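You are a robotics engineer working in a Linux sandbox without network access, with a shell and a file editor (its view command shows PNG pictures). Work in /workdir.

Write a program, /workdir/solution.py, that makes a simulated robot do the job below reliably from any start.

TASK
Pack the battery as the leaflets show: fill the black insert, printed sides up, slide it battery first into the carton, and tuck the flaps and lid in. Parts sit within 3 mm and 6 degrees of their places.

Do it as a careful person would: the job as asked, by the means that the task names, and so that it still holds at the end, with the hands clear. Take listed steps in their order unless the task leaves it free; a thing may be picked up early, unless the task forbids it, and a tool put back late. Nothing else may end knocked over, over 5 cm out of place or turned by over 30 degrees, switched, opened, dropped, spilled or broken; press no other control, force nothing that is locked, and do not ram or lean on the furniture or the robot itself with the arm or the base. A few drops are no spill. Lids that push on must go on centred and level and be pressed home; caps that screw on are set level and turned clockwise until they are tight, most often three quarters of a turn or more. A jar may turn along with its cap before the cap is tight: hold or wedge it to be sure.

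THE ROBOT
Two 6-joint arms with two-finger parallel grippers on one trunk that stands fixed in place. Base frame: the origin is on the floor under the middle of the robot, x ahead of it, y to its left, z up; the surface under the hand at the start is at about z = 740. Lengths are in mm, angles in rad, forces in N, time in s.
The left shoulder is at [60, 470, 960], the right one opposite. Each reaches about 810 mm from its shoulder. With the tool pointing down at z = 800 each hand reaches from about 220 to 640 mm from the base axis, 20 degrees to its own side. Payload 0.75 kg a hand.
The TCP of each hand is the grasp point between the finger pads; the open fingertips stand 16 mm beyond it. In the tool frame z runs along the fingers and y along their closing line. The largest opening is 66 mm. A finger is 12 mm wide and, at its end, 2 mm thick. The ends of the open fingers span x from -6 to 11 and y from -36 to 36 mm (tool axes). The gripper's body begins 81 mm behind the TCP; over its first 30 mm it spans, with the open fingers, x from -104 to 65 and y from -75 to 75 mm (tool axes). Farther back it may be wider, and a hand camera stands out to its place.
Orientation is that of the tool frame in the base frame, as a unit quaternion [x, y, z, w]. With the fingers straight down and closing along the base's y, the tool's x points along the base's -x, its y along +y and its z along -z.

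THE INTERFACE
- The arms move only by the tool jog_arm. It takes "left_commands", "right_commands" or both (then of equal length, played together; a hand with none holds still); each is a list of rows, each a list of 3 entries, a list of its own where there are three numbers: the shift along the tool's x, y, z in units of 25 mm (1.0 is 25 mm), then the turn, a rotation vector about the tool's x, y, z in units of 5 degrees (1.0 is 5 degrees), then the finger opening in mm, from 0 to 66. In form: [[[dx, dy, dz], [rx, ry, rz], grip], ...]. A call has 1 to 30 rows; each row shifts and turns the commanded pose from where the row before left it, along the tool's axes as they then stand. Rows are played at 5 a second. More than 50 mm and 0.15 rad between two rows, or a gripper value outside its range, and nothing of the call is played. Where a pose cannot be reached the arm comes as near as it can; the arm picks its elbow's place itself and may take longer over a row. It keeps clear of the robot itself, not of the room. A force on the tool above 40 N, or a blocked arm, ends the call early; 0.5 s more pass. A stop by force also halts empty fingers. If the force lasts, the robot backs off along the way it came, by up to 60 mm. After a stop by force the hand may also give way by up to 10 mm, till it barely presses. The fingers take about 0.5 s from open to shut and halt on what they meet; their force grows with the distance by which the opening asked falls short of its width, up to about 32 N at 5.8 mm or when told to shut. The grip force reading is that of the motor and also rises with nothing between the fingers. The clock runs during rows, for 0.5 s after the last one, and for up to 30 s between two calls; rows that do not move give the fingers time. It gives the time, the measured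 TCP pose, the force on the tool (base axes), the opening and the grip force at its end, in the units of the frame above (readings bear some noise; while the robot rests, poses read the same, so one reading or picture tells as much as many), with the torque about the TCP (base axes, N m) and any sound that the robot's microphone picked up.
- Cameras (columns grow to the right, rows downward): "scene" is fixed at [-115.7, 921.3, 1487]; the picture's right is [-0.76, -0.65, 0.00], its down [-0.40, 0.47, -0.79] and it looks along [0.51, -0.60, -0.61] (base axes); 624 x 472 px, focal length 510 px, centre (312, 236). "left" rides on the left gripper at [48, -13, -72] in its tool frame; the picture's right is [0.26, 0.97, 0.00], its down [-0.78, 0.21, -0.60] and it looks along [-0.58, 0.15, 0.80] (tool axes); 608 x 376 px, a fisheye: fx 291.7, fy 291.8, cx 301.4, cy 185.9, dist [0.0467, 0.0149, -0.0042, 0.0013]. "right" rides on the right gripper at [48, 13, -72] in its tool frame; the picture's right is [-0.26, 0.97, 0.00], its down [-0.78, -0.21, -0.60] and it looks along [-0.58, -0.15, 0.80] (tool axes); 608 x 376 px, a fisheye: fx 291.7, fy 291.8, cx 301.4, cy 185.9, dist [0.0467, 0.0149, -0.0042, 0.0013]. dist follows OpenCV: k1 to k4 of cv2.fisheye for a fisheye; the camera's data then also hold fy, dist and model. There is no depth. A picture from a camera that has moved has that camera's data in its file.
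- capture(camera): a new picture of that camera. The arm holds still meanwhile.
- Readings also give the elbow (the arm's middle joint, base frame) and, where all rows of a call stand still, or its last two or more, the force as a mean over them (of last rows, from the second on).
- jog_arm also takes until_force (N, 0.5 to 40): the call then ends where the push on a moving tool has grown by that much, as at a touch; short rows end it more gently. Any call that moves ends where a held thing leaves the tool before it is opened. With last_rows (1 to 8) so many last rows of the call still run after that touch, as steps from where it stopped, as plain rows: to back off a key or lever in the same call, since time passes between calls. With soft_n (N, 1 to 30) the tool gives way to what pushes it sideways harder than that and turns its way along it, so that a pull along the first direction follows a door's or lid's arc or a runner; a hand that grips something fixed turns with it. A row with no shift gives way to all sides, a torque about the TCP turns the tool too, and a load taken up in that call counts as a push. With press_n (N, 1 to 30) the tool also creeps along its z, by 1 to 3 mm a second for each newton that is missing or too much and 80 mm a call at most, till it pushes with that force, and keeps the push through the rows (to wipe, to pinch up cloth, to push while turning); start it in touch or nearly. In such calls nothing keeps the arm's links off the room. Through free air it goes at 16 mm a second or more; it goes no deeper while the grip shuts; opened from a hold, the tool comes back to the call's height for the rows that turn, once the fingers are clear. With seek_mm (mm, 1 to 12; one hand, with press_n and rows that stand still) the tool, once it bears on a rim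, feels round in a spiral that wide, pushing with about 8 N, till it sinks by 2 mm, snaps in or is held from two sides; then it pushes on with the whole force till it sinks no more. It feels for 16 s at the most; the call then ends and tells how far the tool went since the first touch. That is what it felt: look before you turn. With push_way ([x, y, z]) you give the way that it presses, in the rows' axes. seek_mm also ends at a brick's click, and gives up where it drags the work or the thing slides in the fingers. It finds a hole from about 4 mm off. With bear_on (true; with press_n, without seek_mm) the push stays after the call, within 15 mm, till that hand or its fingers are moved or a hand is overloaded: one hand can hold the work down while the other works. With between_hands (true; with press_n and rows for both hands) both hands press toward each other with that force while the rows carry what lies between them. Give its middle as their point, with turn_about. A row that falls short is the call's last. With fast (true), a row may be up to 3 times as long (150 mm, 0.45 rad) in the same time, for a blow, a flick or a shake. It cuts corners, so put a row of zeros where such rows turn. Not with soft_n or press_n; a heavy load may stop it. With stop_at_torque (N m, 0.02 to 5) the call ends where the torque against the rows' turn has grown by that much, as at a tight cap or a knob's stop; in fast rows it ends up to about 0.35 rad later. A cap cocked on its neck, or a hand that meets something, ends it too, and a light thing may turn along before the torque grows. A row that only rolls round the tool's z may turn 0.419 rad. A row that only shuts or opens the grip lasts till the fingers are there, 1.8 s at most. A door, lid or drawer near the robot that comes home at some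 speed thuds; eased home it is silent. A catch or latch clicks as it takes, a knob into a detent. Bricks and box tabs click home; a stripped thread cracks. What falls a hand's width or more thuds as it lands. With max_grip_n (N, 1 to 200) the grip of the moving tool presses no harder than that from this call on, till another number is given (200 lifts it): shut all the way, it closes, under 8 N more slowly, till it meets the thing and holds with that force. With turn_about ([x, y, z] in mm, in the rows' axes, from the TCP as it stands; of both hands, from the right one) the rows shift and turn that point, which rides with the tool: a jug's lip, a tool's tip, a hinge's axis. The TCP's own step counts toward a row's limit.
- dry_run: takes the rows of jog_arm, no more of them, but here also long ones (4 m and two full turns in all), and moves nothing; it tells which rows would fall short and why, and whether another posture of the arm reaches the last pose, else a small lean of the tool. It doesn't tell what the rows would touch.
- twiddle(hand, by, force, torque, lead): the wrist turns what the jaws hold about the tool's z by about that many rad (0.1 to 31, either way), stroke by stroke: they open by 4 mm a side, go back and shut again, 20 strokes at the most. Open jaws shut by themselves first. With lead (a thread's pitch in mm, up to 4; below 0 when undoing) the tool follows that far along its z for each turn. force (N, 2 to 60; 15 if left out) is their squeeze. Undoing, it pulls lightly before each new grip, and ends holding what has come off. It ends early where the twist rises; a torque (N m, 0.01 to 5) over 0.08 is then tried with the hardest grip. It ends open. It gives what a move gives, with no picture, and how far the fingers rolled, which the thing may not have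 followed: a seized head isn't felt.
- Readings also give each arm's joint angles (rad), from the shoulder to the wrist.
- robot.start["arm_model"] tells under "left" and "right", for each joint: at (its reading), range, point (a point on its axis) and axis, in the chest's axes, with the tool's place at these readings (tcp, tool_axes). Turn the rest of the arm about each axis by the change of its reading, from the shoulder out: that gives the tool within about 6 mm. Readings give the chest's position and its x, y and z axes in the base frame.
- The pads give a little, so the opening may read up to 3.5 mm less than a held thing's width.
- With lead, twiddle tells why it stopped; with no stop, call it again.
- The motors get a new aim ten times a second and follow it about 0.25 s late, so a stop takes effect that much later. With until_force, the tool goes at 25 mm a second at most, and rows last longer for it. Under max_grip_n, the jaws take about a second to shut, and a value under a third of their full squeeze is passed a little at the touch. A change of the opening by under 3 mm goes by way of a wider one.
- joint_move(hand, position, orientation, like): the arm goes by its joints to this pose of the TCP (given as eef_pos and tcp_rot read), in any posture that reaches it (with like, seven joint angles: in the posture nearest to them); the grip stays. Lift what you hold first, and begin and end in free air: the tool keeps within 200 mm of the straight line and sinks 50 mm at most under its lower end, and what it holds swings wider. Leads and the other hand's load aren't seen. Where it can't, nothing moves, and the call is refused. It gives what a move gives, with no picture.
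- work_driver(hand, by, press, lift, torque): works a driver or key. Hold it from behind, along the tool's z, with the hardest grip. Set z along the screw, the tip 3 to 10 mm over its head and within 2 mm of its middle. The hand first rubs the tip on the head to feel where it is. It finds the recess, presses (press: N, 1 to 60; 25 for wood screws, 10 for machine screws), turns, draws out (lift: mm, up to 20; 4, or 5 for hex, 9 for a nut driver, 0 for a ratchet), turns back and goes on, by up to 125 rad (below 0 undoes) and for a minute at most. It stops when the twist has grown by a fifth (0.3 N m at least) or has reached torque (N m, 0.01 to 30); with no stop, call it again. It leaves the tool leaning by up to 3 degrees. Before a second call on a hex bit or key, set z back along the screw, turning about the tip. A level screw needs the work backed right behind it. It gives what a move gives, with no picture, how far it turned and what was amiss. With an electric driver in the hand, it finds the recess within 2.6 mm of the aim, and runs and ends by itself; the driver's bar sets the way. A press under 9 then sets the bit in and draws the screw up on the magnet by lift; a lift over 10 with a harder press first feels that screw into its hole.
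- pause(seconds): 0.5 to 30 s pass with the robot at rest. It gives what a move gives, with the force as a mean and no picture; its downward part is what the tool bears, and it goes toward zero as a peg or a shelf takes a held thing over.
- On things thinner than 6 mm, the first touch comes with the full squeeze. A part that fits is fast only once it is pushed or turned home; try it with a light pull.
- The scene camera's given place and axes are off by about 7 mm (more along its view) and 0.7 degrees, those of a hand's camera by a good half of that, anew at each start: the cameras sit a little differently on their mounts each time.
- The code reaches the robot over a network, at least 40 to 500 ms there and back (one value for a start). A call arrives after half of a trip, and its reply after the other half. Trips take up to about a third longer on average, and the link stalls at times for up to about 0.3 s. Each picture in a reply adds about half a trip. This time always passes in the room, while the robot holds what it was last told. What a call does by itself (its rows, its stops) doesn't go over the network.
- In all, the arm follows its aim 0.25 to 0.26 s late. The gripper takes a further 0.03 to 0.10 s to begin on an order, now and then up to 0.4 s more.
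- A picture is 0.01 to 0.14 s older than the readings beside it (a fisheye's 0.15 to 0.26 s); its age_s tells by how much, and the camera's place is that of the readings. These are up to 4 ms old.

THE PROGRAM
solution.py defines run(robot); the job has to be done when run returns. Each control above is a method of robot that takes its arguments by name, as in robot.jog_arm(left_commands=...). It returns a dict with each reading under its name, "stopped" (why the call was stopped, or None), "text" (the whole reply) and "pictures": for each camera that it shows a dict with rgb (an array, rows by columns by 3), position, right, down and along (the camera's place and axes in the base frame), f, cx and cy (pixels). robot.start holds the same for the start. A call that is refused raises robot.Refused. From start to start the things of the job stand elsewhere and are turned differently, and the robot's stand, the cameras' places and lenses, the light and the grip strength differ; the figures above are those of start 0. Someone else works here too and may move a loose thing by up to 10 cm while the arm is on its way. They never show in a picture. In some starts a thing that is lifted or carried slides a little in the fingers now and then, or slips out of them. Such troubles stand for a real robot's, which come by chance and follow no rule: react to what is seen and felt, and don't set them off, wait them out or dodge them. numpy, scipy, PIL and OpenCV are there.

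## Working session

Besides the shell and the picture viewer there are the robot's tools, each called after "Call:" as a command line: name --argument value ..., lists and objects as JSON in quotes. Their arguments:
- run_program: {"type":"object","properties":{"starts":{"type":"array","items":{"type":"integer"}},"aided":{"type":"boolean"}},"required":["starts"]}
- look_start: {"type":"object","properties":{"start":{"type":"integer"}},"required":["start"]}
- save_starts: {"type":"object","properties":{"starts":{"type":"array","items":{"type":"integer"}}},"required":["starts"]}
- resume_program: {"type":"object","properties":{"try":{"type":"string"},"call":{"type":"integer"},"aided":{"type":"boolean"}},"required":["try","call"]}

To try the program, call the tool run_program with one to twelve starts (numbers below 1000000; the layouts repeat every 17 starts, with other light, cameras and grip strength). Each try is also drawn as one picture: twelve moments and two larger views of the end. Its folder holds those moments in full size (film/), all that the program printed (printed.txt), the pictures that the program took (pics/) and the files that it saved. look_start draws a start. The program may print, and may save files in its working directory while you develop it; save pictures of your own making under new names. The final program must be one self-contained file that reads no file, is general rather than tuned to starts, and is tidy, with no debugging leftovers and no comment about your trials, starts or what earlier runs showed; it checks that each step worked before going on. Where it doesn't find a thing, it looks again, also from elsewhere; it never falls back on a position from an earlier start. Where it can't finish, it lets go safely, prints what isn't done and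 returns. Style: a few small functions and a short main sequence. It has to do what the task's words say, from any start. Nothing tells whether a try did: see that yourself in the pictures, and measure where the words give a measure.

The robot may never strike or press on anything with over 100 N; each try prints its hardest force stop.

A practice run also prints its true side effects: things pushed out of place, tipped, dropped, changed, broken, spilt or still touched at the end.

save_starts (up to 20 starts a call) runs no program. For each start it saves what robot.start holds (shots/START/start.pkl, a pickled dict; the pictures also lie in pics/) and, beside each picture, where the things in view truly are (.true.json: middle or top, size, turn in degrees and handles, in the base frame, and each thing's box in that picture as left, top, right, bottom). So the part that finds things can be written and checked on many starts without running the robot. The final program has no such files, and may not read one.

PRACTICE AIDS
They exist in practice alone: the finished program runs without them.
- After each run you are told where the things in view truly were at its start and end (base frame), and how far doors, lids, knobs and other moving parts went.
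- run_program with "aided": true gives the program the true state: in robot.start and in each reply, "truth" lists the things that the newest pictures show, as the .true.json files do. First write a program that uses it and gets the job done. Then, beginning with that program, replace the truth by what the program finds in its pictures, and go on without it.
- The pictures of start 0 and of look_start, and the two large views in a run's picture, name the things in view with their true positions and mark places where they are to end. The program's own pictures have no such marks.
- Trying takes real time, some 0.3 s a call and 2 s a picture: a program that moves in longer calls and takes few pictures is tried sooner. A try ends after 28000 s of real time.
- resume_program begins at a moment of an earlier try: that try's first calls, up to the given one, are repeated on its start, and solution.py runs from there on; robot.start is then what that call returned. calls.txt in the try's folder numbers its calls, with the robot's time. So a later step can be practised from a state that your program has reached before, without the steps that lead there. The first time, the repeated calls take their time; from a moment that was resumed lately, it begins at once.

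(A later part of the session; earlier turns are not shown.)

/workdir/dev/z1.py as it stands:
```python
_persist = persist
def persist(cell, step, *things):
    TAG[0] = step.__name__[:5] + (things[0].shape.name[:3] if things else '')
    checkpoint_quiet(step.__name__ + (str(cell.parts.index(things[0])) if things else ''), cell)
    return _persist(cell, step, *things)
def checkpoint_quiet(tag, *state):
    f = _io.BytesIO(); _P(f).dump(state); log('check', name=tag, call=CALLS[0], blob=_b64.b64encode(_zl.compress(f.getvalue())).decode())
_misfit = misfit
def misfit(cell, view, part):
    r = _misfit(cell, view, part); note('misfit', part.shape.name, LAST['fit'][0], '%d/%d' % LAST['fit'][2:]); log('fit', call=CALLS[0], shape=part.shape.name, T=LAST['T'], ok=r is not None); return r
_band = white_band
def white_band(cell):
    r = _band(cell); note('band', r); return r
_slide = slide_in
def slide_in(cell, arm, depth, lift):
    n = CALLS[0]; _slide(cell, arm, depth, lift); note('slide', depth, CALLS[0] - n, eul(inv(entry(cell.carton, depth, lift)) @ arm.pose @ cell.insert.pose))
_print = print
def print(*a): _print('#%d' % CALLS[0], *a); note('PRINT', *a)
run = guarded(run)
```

```bash
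cd /workdir; cat src/e_grips.py src/f_cell.py
```

```text
# ---------------------------------------------------------------- choosing an arm and a grip

TABLE, PEDESTALS, FIXTURE = 740, 760.5, 770.5       # the heights at which things lie
PLATFORM = 188, 844                                 # the front and top of the robot's own stand, with a margin
LEAFLETS = 72, .36                                  # how near behind the rest's middle they may stand, and their slope
HAND = np.array([(x, y * side, z) for side in (1, -1) for x, y, z in (
    (-21, 75, 81), (28, 75, 81), (-65, 30, 70), (-45, 30, 70), (60, 25, 97), (118, 25, 111), (-21, 65, 41))])


class Grip:
    """A way to hold a thing. Where it is let go, the fingertips must stay `floor` mm over its underside's place."""

    def __init__(self, hand, awkwardness, width, opening, force, floor):
        self.hand, self.awkwardness = hand, awkwardness
        self.width, self.opening, self.force, self.floor = width, opening, force, floor


def grips(middle, pitches, shifts=(0,), turns=(0, 180), awkwardness=0, **hold):
    """Grips across the y of a pose, with the hand turned round, set off along the thing or leaning."""
    return [Grip(middle @ pose(yaw=turn) @ pose(shift, 0, 4.8 * abs(np.sin(np.radians(pitch))), pitch=pitch),
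                 awkwardness + abs(pitch - 6) * (.25 if pitch >= 0 else .4) + .2 * abs(shift), **hold)
            for turn in turns for shift in shifts for pitch in pitches]


LEANS = (-20, -10, 0, 10, 20, 27, 33, 38)
GRIPS = {STRIP: grips(pose(z=-1.2), LEANS, (0, 12), width=26, opening=40, force=10, floor=3.4)
         + grips(pose(z=-1.2, yaw=90), LEANS, awkwardness=12, width=48, opening=62, force=10, floor=7),
         BOOKLET: grips(pose(z=-1, yaw=90), LEANS, (0, 12, 24), width=56, opening=66, force=10, floor=6.8),
         BATTERY: grips(pose(z=-.5), LEANS[1:5], width=37, opening=51, force=15, floor=-2.5),
         INSERT: grips(pose(12.2, 0, 9.2, yaw=90), LEANS[:5], (0, 10, -10), width=17, opening=33, force=200, floor=0)}
FULL_GRIPS = grips(pose(12.3, 0, 10.3, yaw=90), (0, 5, 10), width=16.6, opening=26, force=200, floor=0)
CONTENTS = [(STRIP, pose(50, 17.5, 4.2)), (STRIP, pose(50, -17.5, 4.2)),
            (BOOKLET, pose(50, 0, 7.2)), (BATTERY, pose(-40.2, 0, 7.1))]


def ease(arm, hand, rest):
    """How well an arm reaches a pose and the air over it, up to 15; at -inf it doesn't."""
    x, _, z = apply(hand, HAND).T
    behind = apply(inv(rest.pose) @ hand, HAND)[:, 1]
    room = np.min([np.maximum(x - PLATFORM[0], z - PLATFORM[1]), z - PEDESTALS - 8,
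                   LEAFLETS[0] + LEAFLETS[1] * (z - TABLE) - behind + 5])
    slack = arm.slack(hand, up(hand, 35)) if room > 0 else 0
    return min(100 * slack, 8 + room, 15) if slack > .015 else -np.inf


def apart(a, b, gap):
    """Whether the outlines of two things leave a gap."""
    def box(thing):
        return thing.pose[:2, 3].tolist(), (thing.shape.size[:2] + float(gap)).tolist(), heading(thing.pose)
    return cv2.rotatedRectangleIntersection(box(a), box(b))[0] == cv2.INTERSECT_NONE
# ---------------------------------------------------------------- finding, picking and placing

LOOKOUTS = (390, 430), (480, 220), (320, 200), (300, -30), (450, 0), (300, 400), (470, 480), (380, 110)
VANTAGES = [pose(x, y, 940, pitch=32, yaw=90) for x in range(260, 560, 20) for y in range(-100, 560, 20)]
IN_HAND = np.diag([2.5, .4, 1.2, 1, 3, .5]) ** 2
IN_POCKET = np.diag([3, 3, .05, 3, 3, 3]) ** 2
SEATED = 2.4, 2.4, 3, 3, 3, 5


class Cell:
    """The two arms and what is known of the things around them."""

    def __init__(self, robot):
        self.robot = robot
        self.left, self.right = Arm(robot, "left"), Arm(robot, "right")
        self.belief = Belief([self.left, self.right])
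        self.carton = Thing(CARTON, pose(390, 430, FIXTURE))
        self.insert = Thing(INSERT, pose(300, 80, TABLE))
        self.rest = Thing(REST, pose(470, 100, TABLE))
        self.parts = []
        self.right.jump(pose(330, -430, 990))
        self.left.jump(pose(390, 430, 960, pitch=32, yaw=90))

    def look(self, arm):
        """Take a picture; open, empty fingers in it also tell where the camera sits on the hand."""
        view = View(arm, self.robot.capture(camera=arm.side)["pictures"][arm.side])
        unsure = arm.camera_doubt[2, 2] ** .5
        if arm.load is None and arm.width > 30 and unsure > .12:
            twist, known = view.descend(inv(arm.camera), finger_edges(arm.width), arm.camera_doubt, 2 + 6 * unsure, np.zeros(6))
            if view.agreement(inv(arm.camera) @ motion(twist), finger_edges(arm.width)) > .7:
                arm.camera, arm.camera_doubt = inv(motion(twist)) @ arm.camera, inv(inv(arm.camera_doubt) + known)
        for hull in finger_hulls(arm.width):
            view.hide(inv(arm.camera), hull)
        self.belief.age(arm)
        return view

    def edges(self, shape, place):
        """The edges that a thing shows at a place."""
        return shape.on_black if within((inv(self.insert.pose) @ place)[:3, 3], BODY) else shape.edges

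    def track(self, view, thing, reach=5, start=np.zeros(6)):
        """Correct a thing's pose from a picture; tells whether the thing shows near where it was."""
        fit, twist, known = view.align(inv(view.pose) @ thing.pose, self.edges(thing.shape, thing.pose),
                                       thing.doubt + self.belief.spread(view.arm, thing.pose), reach, 65, start)
        if fit > .75:
            self.belief.take_in(view, thing, twist, known)
        return fit > .75

    def detect(self, view, thing):
        """Where a thing may lie in a picture, best first: how well it fits, how much of it shows, and its pose."""
        found, shape = [], thing.shape
        for place in view.candidates(shape, pose(*view.pose[:2, 3], thing.pose[2, 3]), 170 + shape.size.max() / 2):
            T = inv(view.pose) @ place
            fit, twist, _ = view.align(T, self.edges(shape, place), thing.doubt + self.belief.spread(view.arm, place),
                                       shape.size.max() / 14, 45)
            found.append(((fit + view.agreement(T @ motion(twist), shape.marks, 20)) / 2,
                          view.share(T @ motion(twist), shape), place @ motion(twist * (thing.doubt.diagonal() > 1))))
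        return sorted(found, key=lambda entry: -entry[0])

    def adopt(self, view, thing, place):
        """Take a thing to be at a new place, and to lie flat on the table if it nearly does."""
        if abs(place[2, 3] - TABLE) < 5 and place[2, 2] > .999 and thing.shape is INSERT:
            place, thing.doubt = pose(*place[:2, 3], TABLE, yaw=heading(place)), LEVEL
        thing.pose = place
        self.belief.forget(thing, thing.doubt)
        return self.track(view, thing, 12) and self.track(view, thing)

    def spot(self, view, thing, reach=8):
        """Track a thing, if need be from where a search of the picture finds it nearby."""
        if self.track(view, thing, reach):
            return True
        if view.share(inv(view.pose) @ thing.pose, thing.shape) > .3:
            for fit, _, place in self.detect(view, thing):
                off = between(thing.pose, place)
                if fit > .83 and norm(off[:3]) < 45 and norm(off[3:]) < 20 and self.track(view, thing, 8, off):
                    return self.track(view, thing)
        return False

    def sight(self, view, thing, reach=8):
        """Correct the pose of a thing that must be in view, near where it was."""
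        if not self.spot(view, thing, reach):
            thing.lose()
            raise Trouble("the %s is not where it was" % thing.shape.name)

    def search(self, thing, wanted=lambda place: True):
        """Look for a thing from above: where it was, wherever something like it shows, and all over the table."""
        arm, shape, was = self.left, thing.shape, thing.pose
        hints = [was] + [pose(x, y, was[2, 3], yaw=90) for x, y in sorted(LOOKOUTS, key=lambda spot: norm(spot - was[:2, 3]))]
        spots = [spot for spot in VANTAGES if arm.slack(spot) > .1]
        for turn in range(14):
            view = self.look(arm)
            for other in (self.carton, self.insert, self.rest):
                if other is not thing and other in self.belief.members and not other.lost:
                    self.spot(view, other, 10)
            for fit, share, place in self.detect(view, thing):
                if wanted(place) and fit > .83 and share > .8 and self.adopt(view, thing, place):
                    thing.lost = False
                    return thing
                if wanted(place) and fit > .75 and turn % 3 != 2:
                    hints.insert(0, place)
                    break
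            hint = hints.pop(0) if hints else was
            best = max(spots, key=lambda spot: view.share(inv(spot @ arm.camera) @ hint, shape, 20) - norm((spot - hint)[:3, 3]) / 500)
            spots = [spot for spot in spots if norm((spot - best)[:3, 3]) > 30]
            self.travel(arm, best)
        raise Trouble("the %s was not found" % shape.name)

    def calibrate(self, arm):
        """Let an arm that has seen nothing yet look at the insert from two sides."""
        for lean in (pose(0, -30, 180, pitch=32, yaw=-90), pose(0, -30, 110, pitch=20, yaw=-50)):
            self.travel(arm, pose(*self.insert.pose[:3, 3]) @ lean)
            self.sight(self.look(arm), self.insert, 10)
        arm.calibrated = True

    def travel(self, arm, target, height=800):
        """Go to a pose through free air; the other arm makes room, and the hand turns where nothing is near."""
        other = self.right if arm is self.left else self.left
        if other.pose[2, 3] < 980:
            other.move(up(other.pose, max(0, 830 - other.pose[2, 3])), pose(330, 430 * SIDE[other.side], 990))
        start, turns = arm.pose, abs(arm.solve(target)[5] - arm.q[5]) > .6
        if arm.load:
            start[0, 3] += max(0, PLATFORM[0] + 4 - apply(start @ arm.load.pose, arm.load.shape.corners)[:, 0].min())
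        way = [up(T, max(0, (810 if turns else height) - T[2, 3])) for T in (start, target)]
        if turns:
            way[1:1] = [pose(np.clip(T[0, 3], 325, max(325, self.rest.pose[0, 3] - 45)) - T[0, 3]) @ T for T in way]
        arm.move(start, *way, target)

    def choose(self, ways, *places):
        """The merit of the best way to hold a thing at all these places, the arm, and the grip."""
        return max(((min(ease(arm, place @ grip.hand, self.rest) for place in places) - grip.awkwardness - 4 * (arm is self.right), arm, grip)
                    for arm in (self.left, self.right) for grip in ways), key=lambda option: option[0])

    def pick(self, thing, ways, goal):
        """Grip a thing so that it can be brought to its goal, and lift it; gives the arm and the grip."""
        merit, arm, grip = self.choose(ways, thing.pose, goal)
        if merit == -np.inf:
            raise Trouble("the %s is out of reach" % thing.shape.name)
        if not arm.calibrated:
            self.calibrate(arm)
        arm.grip = 66
        for height in (70, 25):
            self.travel(arm, up(thing.pose @ grip.hand, height), 800 if height > 50 else 0)
            self.sight(self.look(arm), thing, height / 6)
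        hand = thing.pose @ grip.hand
        arm.grip = grip.opening
        arm.move(up(hand, 10), hand, step=8)
        arm.settle(hand, .8)
        arm.fingers(grip.width - 6, grip.force, rows=6)
        arm.load, thing.origin, thing.pose = thing, thing.pose, inv(arm.pose) @ thing.pose
        self.belief.forget(thing, LEVEL)
        thing.pose[1, 3] = inv(grip.hand)[1, 3]
        arm.move(up(arm.pose, 14), step=8)
        self.check_hold(self.look(arm), grip)
        return arm, grip

    def check_hold(self, view, grip):
        """See how the hand holds its load, and leave the load out of the picture."""
        arm, thing = view.arm, view.arm.load
        if abs(arm.width - grip.width + 1.5) > 3.5:
            raise Trouble("the %s has slipped from the fingers" % thing.shape.name)
        edges = thing.shape.on_black
        slopes = np.array([between(thing.pose, motion(step) @ thing.pose) * 100 for step in np.eye(6) / 100]).T
        fit, twist, _ = view.align(inv(arm.camera) @ thing.pose, edges, slopes @ IN_HAND @ slopes.T, 5, 36)
        if fit < .7:
            raise Trouble("the %s has turned in the fingers" % thing.shape.name)
        thing.correct(twist)
        view.hide(inv(arm.camera) @ thing.pose, thing.shape.corners)

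    def release_pose(self, arm, grip, place):
        """The hand's pose for letting go of its load at a place."""
        tips = apply(inv(arm.load.pose), [[-4.8, 0, -.6], [4.8, 0, .3]])[:, 2].min()
        return up(place @ inv(arm.load.pose), max(.3, grip.floor + .7 - tips))

    def release(self, arm, place):
        arm.fingers(arm.width + 5)
        arm.load.pose, arm.load.doubt, arm.load = place, LEVEL, None
        self.lift(arm, 25)

    def lift(self, arm, height):
        arm.move(up(arm.pose, height), step=8)
        arm.fingers(66)

    def let_go(self):
        """Put back what a hand still holds, note where a fallen thing may lie, and lift the hands."""
        for arm in (self.left, self.right):
            thing = arm.load
            if thing and arm.width > arm.grip + 2:
                self.travel(arm, up(thing.origin, 15) @ inv(thing.pose), 790)
                arm.move(up(thing.origin, 1) @ inv(thing.pose), step=5, free=False)
                self.release(arm, thing.origin)
            elif thing:
                place = arm.pose @ thing.pose
                thing.pose, arm.load = pose(*place[:2, 3], TABLE + 8, yaw=heading(place)), None
            if thing:
                thing.lose()
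            if arm.pose[2, 3] < 840:
                self.lift(arm, 850 - arm.pose[2, 3])
```

```bash
cd /workdir; cat src/g_job.py src/h_main.py; cat build.py z1.py
```

```text
# ---------------------------------------------------------------- filling the insert

def survey(cell):
    """Find the carton, the insert, the parts rest and the parts on it."""
    cell.search(cell.carton)
    cell.search(cell.insert)
    cell.search(cell.rest, lambda place: heading(place) < 0)
    cell.parts = []
    for shape, _ in CONTENTS:
        cell.parts.append(find_part(cell, Thing(shape, up(cell.rest.pose, PEDESTALS - TABLE))))
    cell.parts[:2] = sorted(cell.parts[:2], key=lambda part: -part.pose[0, 3])
    for part, (_, seat) in zip(cell.parts, CONTENTS):
        part.seat = seat


def find_part(cell, part):
    twins = [other for other in cell.parts if other is not part and other.shape is part.shape]
    return cell.search(part, lambda place: all(norm(place[:2, 3] - twin.pose[:2, 3]) > 12 for twin in twins))


def set_out_insert(cell):
    """Bring the empty insert to where all its pockets are within easy reach, unless it lies well."""
    def merit(place):
        return (sum(cell.choose(GRIPS[part.shape], part.pose, place @ part.seat)[0] for part in cell.parts)
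                + cell.choose(FULL_GRIPS, place, entry(cell.carton, 0), entry(cell.carton, 87))[0])

    insert = cell.insert
    places = [cell.rest.pose @ pose(along, -aside) for along in range(-150, 101, 50) for aside in (120, 150, 190)]
    places = [pose(*place[:2, 3], TABLE, yaw=heading(place)) for place in places if apart(Thing(INSERT, place), cell.carton, 80)]
    best = max(places, key=lambda place: merit(place) + cell.choose(GRIPS[INSERT], insert.pose, place)[0])
    if merit(insert.pose) < merit(best) - 8 or abs(heading(insert.pose) + 90) > 30:
        arm, grip = cell.pick(insert, GRIPS[INSERT], best)
        cell.travel(arm, up(best, 10) @ inv(insert.pose), 790)
        cell.check_hold(cell.look(arm), grip)
        arm.move(cell.release_pose(arm, grip, best), step=5)
        cell.release(arm, best)
        cell.sight(cell.look(arm), insert)


def misfit(cell, view, part):
    """How a part lies off its seat in the insert, or None if it doesn't show near it."""
    cell.track(view, cell.insert)
    fit, twist, _ = view.align(inv(view.pose) @ cell.insert.pose @ part.seat, part.shape.on_black, IN_POCKET, 5, 36)
    return twist if fit > .7 else None


def fill(cell, part):
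    """Put a part into its pocket."""
    insert = cell.insert
    arm, grip = cell.pick(part, GRIPS[part.shape], insert.pose @ part.seat)
    for height in (25, 8):
        cell.travel(arm, up(cell.release_pose(arm, grip, insert.pose @ part.seat), height), 780 if height > 10 else 0)
        view = cell.look(arm)
        cell.check_hold(view, grip)
        cell.sight(view, insert)
    hand = cell.release_pose(arm, grip, insert.pose @ part.seat)
    if part.shape is BATTERY:
        arm.settle(up(hand, 8))
    arm.move(hand, step=5)
    arm.settle(hand)
    cell.release(arm, insert.pose @ part.seat)
    off = misfit(cell, cell.look(arm), part)
    if off is None or (abs(off) > SEATED).any():
        part.lose()
        raise Trouble("the %s does not lie in its pocket" % part.shape.name)


# ---------------------------------------------------------------- loading the carton

def mouth(carton):
    """The frame of the carton's mouth: on its lower edge, with y into the carton."""
    return carton.pose @ pose(0, 99, 0, yaw=180)


def entry(carton, depth, lift=2.6):
    """The insert's pose when its battery end is so deep in the carton."""
    return mouth(carton) @ pose(0, depth - 93.5, lift, yaw=-90)


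def fingertip(x, y, z, pitch=20):
    """The pose of the shut hand, its camera toward the carton, with the leading corner of its tip at a point."""
    return pose(x, y, z, pitch=pitch, yaw=-90) @ pose(4.8)


def sight_carton(cell, hand):
    """Look at the carton's mouth from a hand pose in the mouth's frame."""
    cell.travel(cell.left, mouth(cell.carton) @ hand, 805)
    view = cell.look(cell.left)
    cell.sight(view, cell.carton, 12)
    return view


def slide_in(cell, arm, depth, lift):
    """Slide the held insert to a depth; where it catches, draw back and try higher and lower."""
    for higher in (0, 1.5, -1.3, 2.7):
        if higher:
            arm.move(entry(cell.carton, reached - 6, lift + higher) @ inv(cell.insert.pose), step=4, free=False)
        arm.move(entry(cell.carton, depth, lift + higher) @ inv(cell.insert.pose), step=4, free=False)
        reached = (inv(mouth(cell.carton)) @ arm.pose @ cell.insert.pose)[1, 3] + 93.5
        if reached > depth - 5:
            return
    arm.move(entry(cell.carton, -25) @ inv(cell.insert.pose), step=5, free=False)
    raise Trouble("the insert catches in the carton's mouth")


def start_insert(cell):
    """Carry the full insert by its middle rib and slide it so far into the carton that it lies there by itself."""
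    insert, carton = cell.insert, cell.carton
    for hand in (pose(0, 20, 100, pitch=25, yaw=-90), pose(20, 0, 50, pitch=10, yaw=-90)):
        sight_carton(cell, hand)
    arm, grip = cell.pick(insert, FULL_GRIPS, entry(carton, 87))
    cell.travel(arm, entry(carton, -45, 6) @ inv(insert.pose), 790)
    for depth, lift in ((-12, 4), (-3, 2.6), (-3, 2.6)):
        view = cell.look(arm)
        cell.check_hold(view, grip)
        cell.track(view, carton)
        arm.move(entry(carton, depth, lift) @ inv(insert.pose), step=4)
    arm.settle(entry(carton, -3) @ inv(insert.pose), .8)
    for depth, lift in ((9, 2.6), (45, 2.4), (88, 2.2)):
        slide_in(cell, arm, depth, lift)
    cell.release(arm, entry(carton, 88, 1))


def push_home(cell):
    """Push the insert in with the shut fingertips, in strokes that rise, so that they lift it where it catches."""
    arm, at = cell.left, mouth(cell.carton)
    arm.grip = 0
    cell.travel(arm, at @ fingertip(0, -115, 6, 15), 810)
    for _ in range(4):
        reached = (inv(at) @ arm.pose @ pose(-4.8))[1, 3]
        if reached > 1.5:
            break
        stops = np.linspace(reached, 10, 2 + int((10 - reached) / 30))
        arm.move(*[at @ fingertip(0, y, z, np.interp(y, [-110, -15], [15, 35])) for start, end in zip(stops, stops[1:])
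                   for y, z in ((start - 3, 6), (end, 10))], step=6, free=False)
    else:
        raise Trouble("the insert does not go all the way in")
    arm.move(at @ fingertip(0, -15, 9, 35), at @ fingertip(0, -25, 40))


# ---------------------------------------------------------------- shutting the carton

def open_flaps(cell):
    """The sides whose flaps still stand out over the mat."""
    cell.left.grip = 0
    view = sight_carton(cell, fingertip(0, -28, 40))
    beside = np.array([[(side * (54 + out / 4), -out, z) for out in (8, 10, 12) for z in (9, 11, 13)] for side in (1, -1)])
    green = np.median(tones(view.colours(mouth(cell.carton), beside))[..., 1], axis=1)
    return [side for side, tone in zip((1, -1), green) if tone < .9]


def fold_flaps(cell):
    """Sweep each side flap round into the mouth."""
    arm = cell.left
    arm.grip = 0
    for side in (1, -1):
        sight_carton(cell, fingertip(side * 72, -8, 35))
        at = mouth(cell.carton)
        arm.move(at @ fingertip(side * 72, -8, 8), step=6)
        arm.move(*[at @ fingertip(side * x, y, 8) for x, y in ((58, -9), (50, -8), (44, -5), (43, 0), (43, 3))], step=5, free=False)
        arm.move(at @ fingertip(side * 36, -20, 10), at @ fingertip(side * 30, -20, 35), step=8)
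    if open_flaps(cell):
        raise Trouble("a side flap still stands open")


def white_band(cell):
    """From where to where along the carton the white lid and its tongue show from above."""
    cell.left.grip = 0
    view = sight_carton(cell, fingertip(0, -28, 40))
    ys = np.arange(-24, 16, .25)
    points = np.array([[(x, y, 19) for x in range(8, 44, 3)] for y in ys])
    white = np.median(view.colours(mouth(cell.carton), points).min(2), axis=1)
    band = ys[white > .6 * white.max()]
    return band.min(), band.max()


def tuck_lid(cell):
    """Bend the tongue over with one leaning finger, then raise the lid from below and press it shut."""
    arm, finger = cell.left, pose(roll=38) @ pose(0, 20, 0)
    arm.grip = 40
    sight_carton(cell, pose(0, -40, 35) @ finger)
    at = mouth(cell.carton)
    arm.move(at @ pose(0, -40, -8) @ finger, step=8)
    for stroke in (((-26, -7), (-25, 0), (-23, 7), (-19, 13), (-14, 15), (-11, 13), (-9, 11)),
                   ((-27, 14), (-27, -5)),
                   ((-14, -4), (-13, 1), (-11.5, 5), (-9.5, 7.5), (-7.5, 9), (-5, 10), (7, 10))):
        arm.move(*[at @ pose(0, y, z) @ finger for y, z in stroke], step=4, free=False)
    arm.move(at @ pose(0, -18, 10) @ finger, at @ pose(0, -22, 35) @ finger, step=8)
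    outer, inner = white_band(cell)
    if outer < -8 or inner > 2.5:
        raise Trouble("the lid is not tucked in")


# ---------------------------------------------------------------- the job

def persist(cell, step, *things):
    """Do a step; after a trouble, let go, find what has gone astray, and try again."""
    for tries_left in range(4, -1, -1):
        try:
            for thing in (cell.carton, cell.insert):
                if thing.lost:
                    cell.search(thing)
            for part in things:
                if part.lost:
                    find_part(cell, part)
            return step(cell, *things)
        except Trouble as trouble:
            if not tries_left:
                raise
            print("Trying again:", trouble)
            cell.let_go()


def run(robot):
    cell = Cell(robot)
    try:
        persist(cell, survey)
        persist(cell, set_out_insert)
        for part in cell.parts:
            persist(cell, fill, part)
        for step in (start_insert, push_home, fold_flaps, tuck_lid):
            persist(cell, step)
        print("The battery is packed.")
    except Trouble as trouble:
        print("Not finished:", trouble)
    cell.let_go()
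    cell.travel(cell.left, pose(330, 430, 990))
# build.py main.py [run checkpoint]  -> solution.py with hooks;  build.py final -> clean program
import sys,glob,pickle
s=''.join(open(f).read() for f in sorted(glob.glob('src/*.py')))
if sys.argv[1]!='final':
    s+=open('dev/dbg.py').read()
    if len(sys.argv)>2:
        c=[r for t,r in pickle.load(open('runs/%s/log.pkl'%sys.argv[2],'rb')) if t=='check' and r['name']==sys.argv[3]][-1]
        s+='RESUME = (%d, "%s")\n'%(c['call'],c['blob']);print('resume at call',c['call'])
    s+=open('dev/'+sys.argv[1]).read()
open('solution.py','w').write(s.rstrip()+'\n');compile(s,'solution.py','exec')cat: z1.py: No such file or directory
```

```bash
cd /workdir; ls dev runs; cat dev/dbg.py dev/z1.py; cat ed.py notes.py showfit.py hp.py mf.py
```

```text
dev:
base0.py
base1.py
dbg.py
e1.py
e2.py
e3.py
e4.py
edge0.py
kin.py
x1.py
x2.py
x3.py
x4.py
x5.py
y1.py
y2.py
y3.py
y4.py
y5.py
y6.py
y7.py
z1.py

runs:
002_start12
003_start12
004_start1
004_start12
004_start14
005_start11
005_start28
006_start10
006_start5
007_start0
007_start16
007_start5
008_start0
008_start16
009_start0
009_start16
009_start5
010_start5
011_start5
012_start5
013_start5
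014_start5
015_start5
016_start5
017_start5
018_start0
019_start0
019_start1
019_start11
019_start13
019_start15
019_start2
019_start3
019_start4
020_start0
020_start5
021_start0
022_start0
023_start0
024_start0
025_start0
026_start0
027_start0
028_start0
029_start1
029_start2
029_start3
029_start4
029_start5
029_start6
030_start2
030_start3
030_start4
030_start5


# ================= development hooks
import pickle as _pickle, time as _time
np.set_printoptions(precision=2, suppress=True, linewidth=200)
LOG = []
def log(tag, **k): LOG.append((tag, k))
def dump(): _pickle.dump(LOG, open('log.pkl', 'wb'))
_follow = Arm.follow
def _f(self, path, *a, **k):
    q0 = self.q; trim = self.trim.copy()
    try: _follow(self, path, *a, **k)
    finally: log('follow', side=self.side, q0=q0, path=np.array(path)[-3:], n=len(path), aim=self.aim, q=self.q, trim=trim, free=(a[0] if a else k.get('free', True)), load=self.load is not None, call=CALLS[0])
Arm.follow = _f
CALLS = [0]; TRUTH = {}; LAST = {}
class Spy:
    def __init__(s, robot):
        s.r = robot; s.start = robot.start; s.Refused = robot.Refused; s.take(robot.start)
    def take(s, r):
        seen = {}
        for t in r.get('truth') or []: seen.setdefault(t['name'], []).append(t)
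        TRUTH.update(seen); LAST['r'] = r
    def __getattr__(s, name):
        def call(**k):
            CALLS[0] += 1
            r = getattr(s.r, name)(**k); s.take(r)
            if name != 'capture':
                extra = [l for l in r['text'].split('\n') if 'reach' in l or not any(l.startswith(w) for w in ('time', 'left', 'right', 'chest', 'stop'))]
                if extra or r['stopped']: (note if not r['stopped'] else print)(name, (r['stopped'] or '')[:75], extra)
                log('call', name=name, call=CALLS[0], text=r['text'])
            return r
        return call
def snap(arm, tag=''):
    r = arm.robot.capture(camera=arm.side)
    log('pic', what=tag, side=arm.side, picture=r['pictures'][arm.side], q=arm.q, width=arm.width, truth=r.get('truth'), call=CALLS[0], offsets=arm.offsets)


import base64 as _b64, zlib as _zl, io as _io
RESUME = None
class _P(_pickle.Pickler):
    def persistent_id(s, o):
        if isinstance(o, Spy): return 'robot'
        if isinstance(o, Shape): return 'S' + o.name
        if isinstance(o, type) and o.__name__ in ('Cell', 'Arm', 'Thing', 'Belief', 'Job'): return 'C' + o.__name__
def checkpoint(tag, *state):
    f = _io.BytesIO(); _P(f).dump(state); log('check', name=tag, call=CALLS[0], blob=_b64.b64encode(_zl.compress(f.getvalue())).decode()); print('checkpoint', tag, CALLS[0])
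def restore(robot):
    class U(_pickle.Unpickler):
        def persistent_load(s, i):
            return robot if i == 'robot' else globals()[i[1:]] if i[0] == 'C' else [v for v in globals().values() if isinstance(v, Shape) and v.name == i[1:]][0]
    CALLS[0] = RESUME[0]
    return U(_io.BytesIO(_zl.decompress(_b64.b64decode(RESUME[1])))).load()
def guarded(f):
    def run(robot):
        try: f(Spy(robot))
        finally: dump()
    return run
_look = Cell.look
def _l(self, arm, *a, **k):
    v = _look(self, arm, *a, **k)
    log('pic', what=TAG[0], side=arm.side, picture=v.lens, q=arm.q, width=arm.width, truth=LAST['r'].get('truth'), call=CALLS[0], offsets=arm.offsets, camera=arm.camera, hand=arm.pose)
    return v
Cell.look = _l; TAG = ['']
def angles():
    T = LAST['r'].get('truth') or []
    f = lambda n: ' '.join('%.0f' % t['now'] for t in sorted([t for t in T if t['name'] == n], key=lambda t: t['pivot'][0]))
    return 'flaps %s lid %s tongue %s' % (f('dust flap'), f('carton lid'), f('tuck tongue'))

NAMES = {'insert': 'pocket insert', 'parts rest': 'parts rest', 'strip pack': 'adhesive strip pack', 'booklet': 'warranty booklet', 'battery': 'replacement battery', 'carton': 'open battery carton'}
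NOTES = []
def note(*a):
    s = ' '.join(str(v) for v in a); log('note', text=s, call=CALLS[0])
    if VERBOSE: print('#%d' % CALLS[0], s)
VERBOSE = False
def eul(T): return np.r_[T[:3, 3], Rotation.from_matrix(T[:3, :3]).as_euler('xyz', degrees=True)]
_align = View.align
def _a(self, T, edges, *a):
    r = _align(self, T, edges, *a); LAST['T'] = T @ motion(r[1])
    *_, way, shows = self.feel_edges(LAST['T'], edges, 2); LAST['fit'] = (r[1], r[0], (shows & (abs(way) < 1.3)).sum(), shows.sum()); return r
View.align = _a
_track = Cell.track
def _t(self, view, thing, *a, **k):
    ok = _track(self, view, thing, *a, **k); f = LAST['fit']
    if f[3] > 20: note('track', view.arm.side[0], thing.shape.name, ok, '%.2f %d/%d' % f[1:], f[0])
    log('fit', call=CALLS[0], shape=thing.shape.name, T=LAST['T'], ok=ok)
    return ok
Cell.track = _t
_hold = Cell.check_hold
def _h(self, view, grip, *a, **k):
    try: return _hold(self, view, grip, *a, **k)
    finally:
        f = LAST['fit']; arm = view.arm; log('fit', call=CALLS[0], shape=arm.load.shape.name, T=LAST['T'], ok=True)
        note('hold', arm.load.shape.name, 'w %.1f' % arm.width, '%.2f %d/%d' % f[1:], f[0], 'vs grip', eul(grip.hand @ arm.load.pose))
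Cell.check_hold = _h
_settle = Arm.settle
def _s(self, target, *a, **k):
    n = CALLS[0]; _settle(self, target, *a, **k); note('settle', CALLS[0] - n, (self.pose - target)[:3, 3], between(target, self.pose)[3:])
Arm.settle = _s
_fingers = Arm.fingers
def _g(self, *a, **k):
    p = self.pose; _fingers(self, *a, **k); note('fingers', a, 'w %.1f' % self.width, (self.pose - p)[:3, 3], 'F', LAST['r'].get(self.side + '_grasp_force'))
Arm.fingers = _g
_persist = persist
def persist(cell, step, *things):
    TAG[0] = step.__name__[:5] + (things[0].shape.name[:3] if things else '')
    checkpoint_quiet(step.__name__ + (str(cell.parts.index(things[0])) if things else ''), cell)
    return _persist(cell, step, *things)
def checkpoint_quiet(tag, *state):
    f = _io.BytesIO(); _P(f).dump(state); log('check', name=tag, call=CALLS[0], blob=_b64.b64encode(_zl.compress(f.getvalue())).decode())
_misfit = misfit
def misfit(cell, view, part):
    r = _misfit(cell, view, part); note('misfit', part.shape.name, LAST['fit'][0], '%d/%d' % LAST['fit'][2:]); log('fit', call=CALLS[0], shape=part.shape.name, T=LAST['T'], ok=r is not None); return r
_band = white_band
def white_band(cell):
    r = _band(cell); note('band', r); return r
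_slide = slide_in
def slide_in(cell, arm, depth, lift):
    n = CALLS[0]; _slide(cell, arm, depth, lift); note('slide', depth, CALLS[0] - n, eul(inv(entry(cell.carton, depth, lift)) @ arm.pose @ cell.insert.pose))
_print = print
def print(*a): _print('#%d' % CALLS[0], *a); note('PRINT', *a)
run = guarded(run)
def sub(p,*pairs):
    s=open(p).read()
    for a,b in zip(pairs[::2],pairs[1::2]):
        if isinstance(a,tuple):
            i=s.index(a[0]);j=s.index(a[1],i) if a[1] else len(s);s=s[:i]+b+s[j:]
        else:
            assert a in s,a
            s=s.replace(a,b)
    open(p,'w').write(s)
import sys,pickle
a,b=(int(sys.argv[2]),int(sys.argv[3])) if len(sys.argv)>3 else (0,1e9)
for t,r in pickle.load(open('runs/%s/log.pkl'%sys.argv[1],'rb')):
    if t=='note' and a<=r['call']<=b: print('#%d'%r['call'],' '.join(r['text'].split()))
# showfit.py run calls cols scale : pictures with the fitted edges
from off import *
import sys
L=pickle.load(open('runs/%s/log.pkl'%sys.argv[1],'rb'));SH={s.name:s for s in (INSERT,REST,STRIP,BOOKLET,BATTERY,CARTON)}
ims=[];s=float(sys.argv[4]);box=[int(v) for v in sys.argv[5:9]] or [0,0,608,376]
for n in [int(v) for v in sys.argv[2].split(',')]:
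    r=[r for t,r in L if t=='pic' and r['call']<=n][-1];n=r['call']
    arm=Arm(Rb,r['side']);arm.camera=r['camera'];v=View(arm,r['picture'])
    for h in finger_hulls(r['width']): v.hide(inv(arm.camera),h)
    im=cv2.resize((255*(r['picture']['rgb']/255.)**.8).astype(np.uint8),None,fx=s,fy=s,interpolation=cv2.INTER_CUBIC)
    for f in [f for t,f in L if t=='fit' and f['call']==n]: draw(v,f['T'],SH[f['shape']].edges,im,s)
    im=im[int(box[1]*s):int(box[3]*s),int(box[0]*s):int(box[2]*s)].copy();cv2.putText(im,'#%d'%n,(3,14),0,.5,(255,255,0));ims.append(im)
save(tile(ims,int(sys.argv[3])))
# hand path in the mouth frame: hp.py run from to [finger offset]
from st import *
run=sys.argv[1];L=pickle.load(open('runs/%s/log.pkl'%run,'rb'));off=float(sys.argv[4]) if len(sys.argv)>4 else 0
np.set_printoptions(precision=1)
for t,r in L:
    if t=='pic': p=r
    if t=='fit' and r['shape']=='carton' and r['ok']: M=p['hand']@p['camera']@r['T']@pose(0,99,0,yaw=180);o=p['offsets']
    if t=='follow' and int(sys.argv[2])<=r['call']<=int(sys.argv[3]):
        f=lambda q:(inv(M)@links(r['side'],q+o)[-1]@pose(0,-off,0))[:3,3]
        print(r['call'],r['n'],'target',f(r['path'][-1]),'reached',f(r['q']))
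# misfit pictures of runs: mf.py run...
from off import *
import sys
ims=[]
for run in sys.argv[1:]:
    L=pickle.load(open('runs/%s/log.pkl'%run,'rb'))
    for k,(t,r) in enumerate(L):
        if t=='note' and r['text'].startswith('misfit'):
            p=[q for u,q in L[:k] if u=='pic'][-1];f=L[k+1][1];sh=[s for s in (STRIP,BOOKLET,BATTERY) if s.name==f['shape']][0]
            T=p['truth'];ins=[t for t in T if t['name']=='pocket insert'][0];I=pose(*ins['centre'][:2],740,yaw=ins['yaw'])
            print(run,r['call'],p['side'],' '.join(r['text'].split()[1:]),[(apply(inv(I),t['centre']).round(1).tolist(),t['tilt'],t['foot_top_z']) for t in T if t['name']==NAMES[sh.name] and norm(apply(inv(I),t['centre']))<90])
            v=View(None,p['picture']);c=v.pixels(f['T'],[0,0,0]).astype(int);h=int(sh.size[0]*1.3+20);x0,y0=np.clip(c-h,0,[608-2*h,376-2*h]);S=300/(2*h)
            im=zoom(p['picture']['rgb'],(x0,y0,x0+2*h,y0+2*h),S,.55)
            for q in (v.pixels(f['T'],sh.on_black[::2,:3])-[x0,y0]+.5)*S: cv2.circle(im,tuple(q.astype(int)),0,(255,255,0))
            cv2.putText(im,'%s #%d'%(run[9:],r['call']),(3,14),0,.5,(255,255,0));ims.append(im)
save(tile(ims[:16],4))
```

View /workdir/v/a.png

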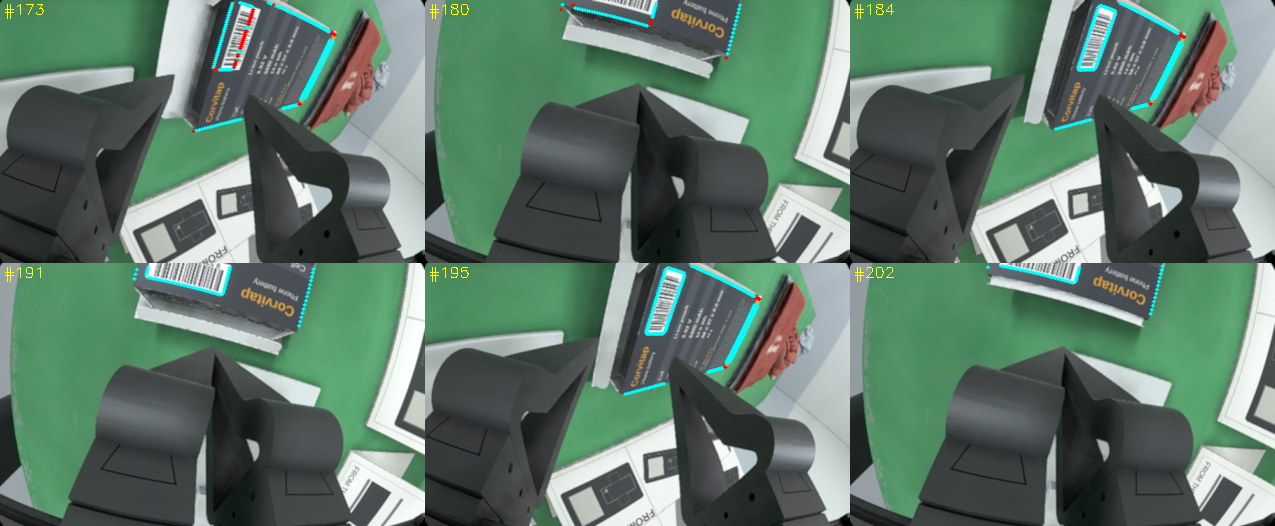

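```bash
cd /workdir; python3 notes.py 030_start5 128 205 | grep -v fingers; python3 hp.py 030_start5 174 200 20; cat off.py st.py
```

```text
#130 track l insert True 0.99 226/227 [ 0.19 -0.35 -0.47 0.05 0.13 0.21]
#130 misfit battery [ 0.99 0.97 0. -1.38 -2.15 -0.26] 76/95
#132 track l carton True 0.91 153/160 [ 1.19 -1.4 0.75 0.01 0.03 0.06]
#134 track l carton True 0.94 143/147 [ 0.15 0.84 0.73 0.04 0.04 -0.09]
#136 track l insert True 1.00 178/178 [ 0.41 0.84 -0.2 -0.06 0.04 0.23]
#138 track l insert True 0.97 152/155 [ 0.07 -0.15 -0.1 -0.1 0.07 0.05]
#139 settle 0 [-0.02 -0.01 0.19] [ 0.1 -0.04 0.15]
#142 hold insert w 15.9 1.00 91/91 [ 0.04 0.71 -0.13 -0.2 0.28 -0.2 ] vs grip [ 0.04 0.38 -0.3 -0.33 0.24 -0.34]
#144 hold insert w 15.9 1.00 91/91 [-0.03 -0.04 0.07 0.07 0.12 -0.05] vs grip [ 0.01 0.34 -0.23 -0.25 0.36 -0.39]
#144 track l carton True 1.00 98/98 [-1.5 -2.15 0.12 -0.06 -0.04 -0.06]
#146 hold insert w 15.9 0.78 78/91 [ 0. 0.01 -0.03 -0.06 0.03 0.09] vs grip [ 0.01 0.35 -0.26 -0.32 0.39 -0.3 ]
#146 track l carton True 0.95 128/132 [ 0.89 0.3 0.18 -0.03 -0.16 0.01]
#148 hold insert w 15.9 0.75 74/91 [ 0. 0.03 0.02 -0. 0.01 0.11] vs grip [ 0.01 0.38 -0.24 -0.32 0.39 -0.19]
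#148 track l carton True 0.94 126/131 [ 0.8 0.4 0.12 -0.03 -0.17 0.09]
#149 settle 0 [-0.37 0.03 0.46] [-0.03 0.06 0.11]
#150 slide 9 1 [-0.25 1.34 -0.71 0.16 -0.13 -0.02]
#151 slide 45 1 [-0.53 -1.85 0.11 -0.2 0.04 0.04]
#152 slide 88 1 [-0.37 -0.55 -0.21 -0.19 0.16 0.26]
#161 track l carton True 0.88 57/57 [-1.53 0.34 0.38 0.01 -0. -0.12]
#163 jog_arm ['heard: thud']
#166 track l carton True 1.00 117/117 [ 0.04 -0.93 -0.68 -0.12 -0.18 -0.13]
#168 jog_arm ['heard: thud']
#171 track l carton True 0.89 58/58 [ 0.18 0.41 -0.2 -0.01 -0.07 -0.11]
#173 track l carton True 0.84 196/229 [ 0.87 7.24 0.85 -0.74 -0.4 0.6 ]
#177 jog_arm ['heard: thud']
#180 track l carton True 0.78 51/57 [-1.09 0.32 0.18 0.03 0.02 -0.72]
#180 band (np.float64(-13.0), np.float64(-3.0))
#180 PRINT Trying again: the lid is not tucked in
#184 track l carton True 0.93 227/235 [-0.07 -6.62 -0.94 0.8 -0.1 -0.07]
#191 track l carton True 0.98 64/64 [ 0.15 3.71 0.11 0.03 -0.02 -0.27]
#191 band (np.float64(-19.0), np.float64(-8.75))
#191 PRINT Trying again: the lid is not tucked in
#195 track l carton True 0.93 225/233 [ 0.11 0.83 0.88 -0.14 -0.16 0.2 ]
#199 jog_arm ['heard: thud, thud']
#202 track l carton True 0.78 51/51 [ 0.49 -4.38 -0.49 -0.05 -0.09 -0.1 ]
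#202 band (np.float64(-5.75), np.float64(-0.5))
#202 PRINT The battery is packed.
174 8 target [  0.1 -40.2  -7.9] reached [ -1.8 -40.2  -7.6]
175 19 target [ 0.  -9.1 10.9] reached [-1.5 -9.   9.9]
176 14 target [  0.1 -27.2  -5. ] reached [  0.9 -27.9  -4.4]
177 18 target [0.  6.9 9.7] reached [-1.4 -2.4 13.7]
178 8 target [ -0.1 -21.9  35. ] reached [ -0.5 -21.8  35.3]
179 26 target [-20.3 -32.3  38.1] reached [-20.8 -32.8  38.2]
181 8 target [-20.  -32.8  79.6] reached [-18.7 -32.6  80.2]
183 27 target [  0.5 -39.9  35.1] reached [  0.7 -38.9  34.9]
185 8 target [  0.1 -39.4  -8.3] reached [ -0.5 -39.6  -9.3]
186 20 target [ 0.1 -8.6 11. ] reached [ -2.8 -30.3  13.4]
187 12 target [  0.1 -26.4  -5.2] reached [ -1.2 -31.1  -6.5]
188 20 target [ 0.1  7.4 10.1] reached [ -3.7 -30.   15.1]
189 8 target [  0.  -21.8  34.8] reached [ -1.3 -27.2  34.5]
190 26 target [-19.7 -32.5  38.3] reached [-20.4 -32.6  38.8]
192 8 target [-20.1 -29.   79.2] reached [-19.5 -28.7  79.5]
194 27 target [ -0.2 -39.8  35. ] reached [ -1.2 -40.5  35.4]
196 8 target [ -0.  -39.9  -8. ] reached [ -1.2 -39.6  -7.5]
197 19 target [ 0.  -8.8 10.9] reached [-1.9 -9.2 11.6]
198 14 target [  0.  -26.9  -5.1] reached [ -0.2 -26.7  -3.9]
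199 18 target [0.1 7.2 9.9] reached [-1.4  2.6 10.9]
200 9 target [ -0.1 -21.8  35. ] reached [ -1.2 -22.4  35.2]
# offline helpers
from tools import pickle,save,tile,zoom,plot
import glob
for f in('a_core','b_arm','c_shapes','d_vision'): exec(open('src/%s.py'%f).read())
np.set_printoptions(precision=2,suppress=True,linewidth=200)
class Rb: start=pickle.load(open('/workdir/shots/0/start.pkl','rb'))
def pics(run): return [r for t,r in pickle.load(open('runs/%s/log.pkl'%run,'rb')) if t=='pic']
def mount(arm,view):
    T=inv(arm.camera);tw,known,met,shown=view.align(T,finger_edges(arm.width),arm.camera_doubt,min(24,2+8*arm.camera_doubt[0,0]**.5))
    if met>.5*shown: arm.camera=inv(T@motion(tw));arm.camera_doubt=inv(inv(arm.camera_doubt)+known)
    return tw,met,shown
def mkview(arm,r,cal=False):
    if hasattr(arm,'last'): arm.travel+=norm(between(links(arm.side,arm.last)[-1],links(arm.side,r['q'])[-1])*[1,1,1,3,3,3])
    arm.last=arm.q=r['q'];arm.width=r['width'];v=View(arm,r['picture'])
    if cal: v.cal=mount(arm,v)
    for h in finger_hulls(arm.width): v.hide(inv(arm.camera),h)
    return v
NAMES={'insert':'pocket insert','parts rest':'parts rest','strip pack':'adhesive strip pack','booklet':'warranty booklet','battery':'replacement battery','carton':'open battery carton'}
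def truths(P):
    T={}
    for r in P:
        for t in r['truth'] or []:
            if 'yaw' in t and not any(norm(u[:2,3]-t['centre'][:2])<3 for u in T.get(t['name'],[])): T.setdefault(t['name'],[]).append(pose(*t['centre'][:2],740 if t['name']=='parts rest' else t['foot_top_z'][0],yaw=t['yaw']))
    return T
def draw(view,T,edges,im=None,s=2):
    if im is None: im=cv2.resize(view.lens['rgb'],None,fx=s,fy=s,interpolation=cv2.INTER_CUBIC)
    at,n,way,shows=view.feel_edges(T,edges,2)
    for a,w in zip(at[shows],way[shows]): cv2.circle(im,tuple(((a+.5)*s*8-4).astype(int)),10,(0,255,255) if abs(w)<1 else (255,0,0),-1,cv2.LINE_AA,3)
    return im
for f in sorted(glob.glob('src/[e-z]_*.py')): exec(open(f).read())
class Replay(Rb):
    def capture(s,camera): return {'pictures':{camera:s.r['picture']}}
def relook(cell,r):
    arm=getattr(cell,r['side']);cell.robot.r=r
    if hasattr(arm,'last'): arm.travel+=norm(between(links(arm.side,arm.last)[-1],links(arm.side,r['q'])[-1])*[1,1,1,3,3,3])
    arm.last=arm.q=r['q'];arm.width=r['width'];return cell.look(arm)
Replay.joint_move=lambda s,**k: Rb.start
# load a checkpoint offline
from off import *
import base64,zlib,io,sys
def state(run,name):
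    c=[r for t,r in pickle.load(open('runs/%s/log.pkl'%run,'rb')) if t=='check' and r['name']==name][-1];G=globals();rb=Replay()
    class U(pickle.Unpickler):
        def persistent_load(s,i): return rb if i=='robot' else G[i[1:]] if i[0]=='C' else [v for v in G.values() if isinstance(v,Shape) and v.name==i[1:]][0]
    return U(io.BytesIO(zlib.decompress(base64.b64decode(c['blob'])))).load()
def eul(T): return np.r_[T[:3,3],Rotation.from_matrix(T[:3,:3]).as_euler('xyz',degrees=True)]
if __name__=='__main__':
    for n in sys.argv[2:]:
        c=state(sys.argv[1],n)[0];print(n,'carton',eul(c.carton.pose),'insert',eul(c.insert.pose),'off',np.degrees(c.left.offsets),'cam',eul(c.left.camera))
```

```bash
cd /workdir; python3 notes.py 030_start3 0 60 | head -70; python3 showfit.py 030_start3 16,18,20,22 2 1
```

```text
#3 track l carton True 0.97 214/216 [ 0.03 0.02 -12.66 -1.74 2.26 0.03]
#3 track l carton True 0.97 214/216 [ 0.66 0.23 -0.02 0.14 0.16 0.05]
#4 track l carton True 0.97 215/217 [ 0.21 -0.57 -0.29 0.01 0.11 0.01]
#6 track l carton False 0.24 39/161 [-15. 2.26 0.94 -0.06 0.21 -0.87]
#6 track l carton True 0.88 152/165 [-23.37 10.56 4.96 -0.31 0.94 -0.4 ]
#6 track l carton True 0.90 153/164 [-1.09 -0.74 0.68 0.03 0.05 -0.06]
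#6 track l insert True 0.97 248/252 [-0. -0. -0.02 -0.16 0.15 0. ]
#6 track l insert True 0.96 246/252 [-0.03 0.01 0.13 -0.12 0.12 -0.02]
#7 track l carton True 0.92 156/165 [ 0.16 0.51 0.49 -0.01 0.02 -0. ]
#7 track l insert True 0.97 249/253 [ 0.77 0.12 0.57 -0.09 0.05 0.07]
#9 track l insert True 0.95 131/135 [-0.66 5.07 -0.38 -0.02 -0.06 0.23]
#9 track l parts rest True 1.00 128/128 [ 0. -0. -0.61 -0.01 0.05 -0. ]
#9 track l parts rest True 1.00 128/128 [ 0.03 -0. -0.12 0.02 0.01 -0. ]
#10 track l insert True 0.94 131/136 [-0.17 0.05 -0.14 -0.03 -0.03 0.11]
#10 track l parts rest True 1.00 128/128 [-0.06 -0.16 -0.13 0.02 0.01 -0.01]
#10 track l strip pack True 1.00 146/146 [-0. -0. 0.2 0. -0.01 -0.03]
#10 track l strip pack True 1.00 146/146 [-0. 0.03 0.19 0. -0.01 0.01]
#11 track l insert True 0.95 132/136 [-0.22 -0.11 -0.15 -0.02 -0.03 0.05]
#11 track l parts rest True 1.00 128/128 [-0.11 -0.09 -0.13 0.02 0.01 -0. ]
#11 track l strip pack True 1.00 146/146 [-0. 0. 0.19 0.01 -0.01 -0.01]
#11 track l strip pack True 1.00 146/146 [-0.01 -0.01 0.18 0.01 -0.01 0. ]
#12 track l insert True 0.95 132/136 [-0.14 -0.09 -0.13 -0.03 -0.03 0.06]
#12 track l parts rest True 1.00 128/128 [-0.07 -0.1 -0.2 0.02 0.02 -0.01]
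#12 track l booklet True 1.00 164/164 [ 0. -0. -0.61 0. 0.06 -0.01]
#12 track l booklet True 1.00 164/164 [ 0.14 0. -0.42 0. 0.04 -0.01]
#13 track l insert True 0.95 132/136 [-0.15 -0.07 -0.15 -0.02 -0.03 0.04]
#13 track l parts rest True 1.00 128/128 [ 0.03 -0.06 -0.09 0.02 0.01 0. ]
#13 track l battery True 1.00 208/208 [-0. 0. 0.04 -0.01 -0.04 -0.01]
#13 track l battery True 1.00 208/208 [ 0.01 0. 0.04 -0.01 -0.04 0. ]
#18 track r insert False 0.66 152/194 [ 10.15 16.32 -11.03 0.74 -2.96 1.93]
#18 track r insert False 0.68 166/194 [12.36 15.66 -6.17 0.03 -2.75 1.93]
#18 PRINT Trying again: the insert is not where it was
#19 track l carton True 0.91 110/116 [ 3.39 -0.14 -1.18 -0.09 -0.15 0.21]
#19 track l parts rest False 0.49 32/32 [ 0.57 0.76 0. -0. 0. 0.08]
#24 track l carton True 0.89 115/123 [-0.8 0.72 0.56 0.04 0.06 -0.06]
#24 track l parts rest True 0.82 53/53 [ 2.22 0.38 0.76 0.03 -0.08 -0.27]
#26 track l carton False 0.74 48/56 [-0.09 0.78 0.04 0. -0. -0.01]
#26 track l parts rest True 0.92 60/60 [ 1.78 -0.12 0.54 0.04 -0.05 -0.23]
#26 track l insert False 0.70 199/244 [ 0.09 0.24 0. -0.04 0.01 -0.03]
#28 track l parts rest True 1.00 81/81 [-0.61 0.49 -0.07 0. -0. -0.04]
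#28 track l insert False 0.71 212/259 [-0. 0. 0.87 -0.14 -0.11 0. ]
#30 track l parts rest True 1.00 71/71 [ 0.02 -0.27 -0.58 -0.04 0.06 -0. ]
#30 track l insert False 0.70 175/220 [ 0. -0. -0.07 -0.05 -0.04 0. ]
#32 track l carton True 0.93 144/151 [ 1.49 -0.49 0.32 0. -0.01 0.26]
#32 track l parts rest False 0.71 46/46 [ 0.87 0.55 -0.38 -0.02 0.01 -0.06]
#32 track l parts rest False 0.69 45/45 [ 0.88 0.55 -0.38 -0.02 0.01 -0.06]
#32 track l insert False 0.72 178/220 [ 0. 0. -0.05 -0.02 0.03 0. ]
#34 track l carton True 1.00 107/107 [-0.37 -0.33 0.19 0. -0. 0.01]
#34 track l parts rest True 1.00 67/67 [ 0.89 0.42 -1.03 -0.01 0.06 0.03]
#36 track l carton True 0.97 115/117 [-0.22 0.65 0.15 -0.01 0.02 -0.3 ]
#36 track l parts rest True 0.91 59/59 [ 0.25 -0.67 -0.41 -0.03 0.02 -0.25]
#36 track l insert True 0.77 207/243 [-0. -0. 0.13 -0.08 0.03 -0. ]
#36 track l insert True 0.78 208/243 [ 0.01 -0. 0.05 -0.08 0.04 -0.01]
#41 track r insert False 0.57 141/194 [ 9.67 14.63 -11.22 0.4 -2.62 1.82]
#41 PRINT Trying again: the insert is not where it was
#42 track l carton True 0.94 116/120 [ 2.52 0.05 -1.25 -0.11 -0.15 -0.12]
#42 track l parts rest False 0.51 33/33 [-1.1 -0.33 -0.01 0. 0. 0.03]
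#47 track l carton True 0.87 114/123 [-1.25 0.41 0.41 0.03 0.04 0.17]
#47 track l parts rest True 0.82 53/53 [ 1.11 0.8 0.55 0.02 -0.06 -0.05]
#47 track l insert False 0.68 184/232 [-0.39 0.18 -0.31 -0.02 0.05 -0.05]
#49 track l carton True 0.78 51/57 [ 0.95 0.28 -0.03 -0. -0.01 0.36]
#49 track l parts rest True 0.94 61/61 [-0.07 0.41 0.3 0.02 -0.03 0.05]
#49 track l insert False 0.68 172/220 [ 0. -0. -0.02 -0.04 0. 0. ]
#51 track l parts rest True 1.00 80/80 [-0.06 0.22 0.37 0.03 -0.05 0.02]
#51 track l insert False 0.68 208/261 [-0. -0. 0.66 -0.12 -0.12 0. ]
#53 track l parts rest True 0.99 70/71 [ 0.82 0.31 0.42 0.03 -0.05 -0.05]
#53 track l insert False 0.67 171/220 [-0. 0. 0.29 -0.06 -0.04 0. ]
#55 track l carton True 0.93 142/149 [ 2.14 0.54 0.36 -0. -0. 0.31]
#55 track l parts rest False 0.69 45/45 [ 0.51 -0.6 -0.36 -0.02 0.01 -0.2 ]
#55 track l parts rest False 0.69 45/45 [ 0.51 -0.6 -0.37 -0.02 0.01 -0.2 ]
```

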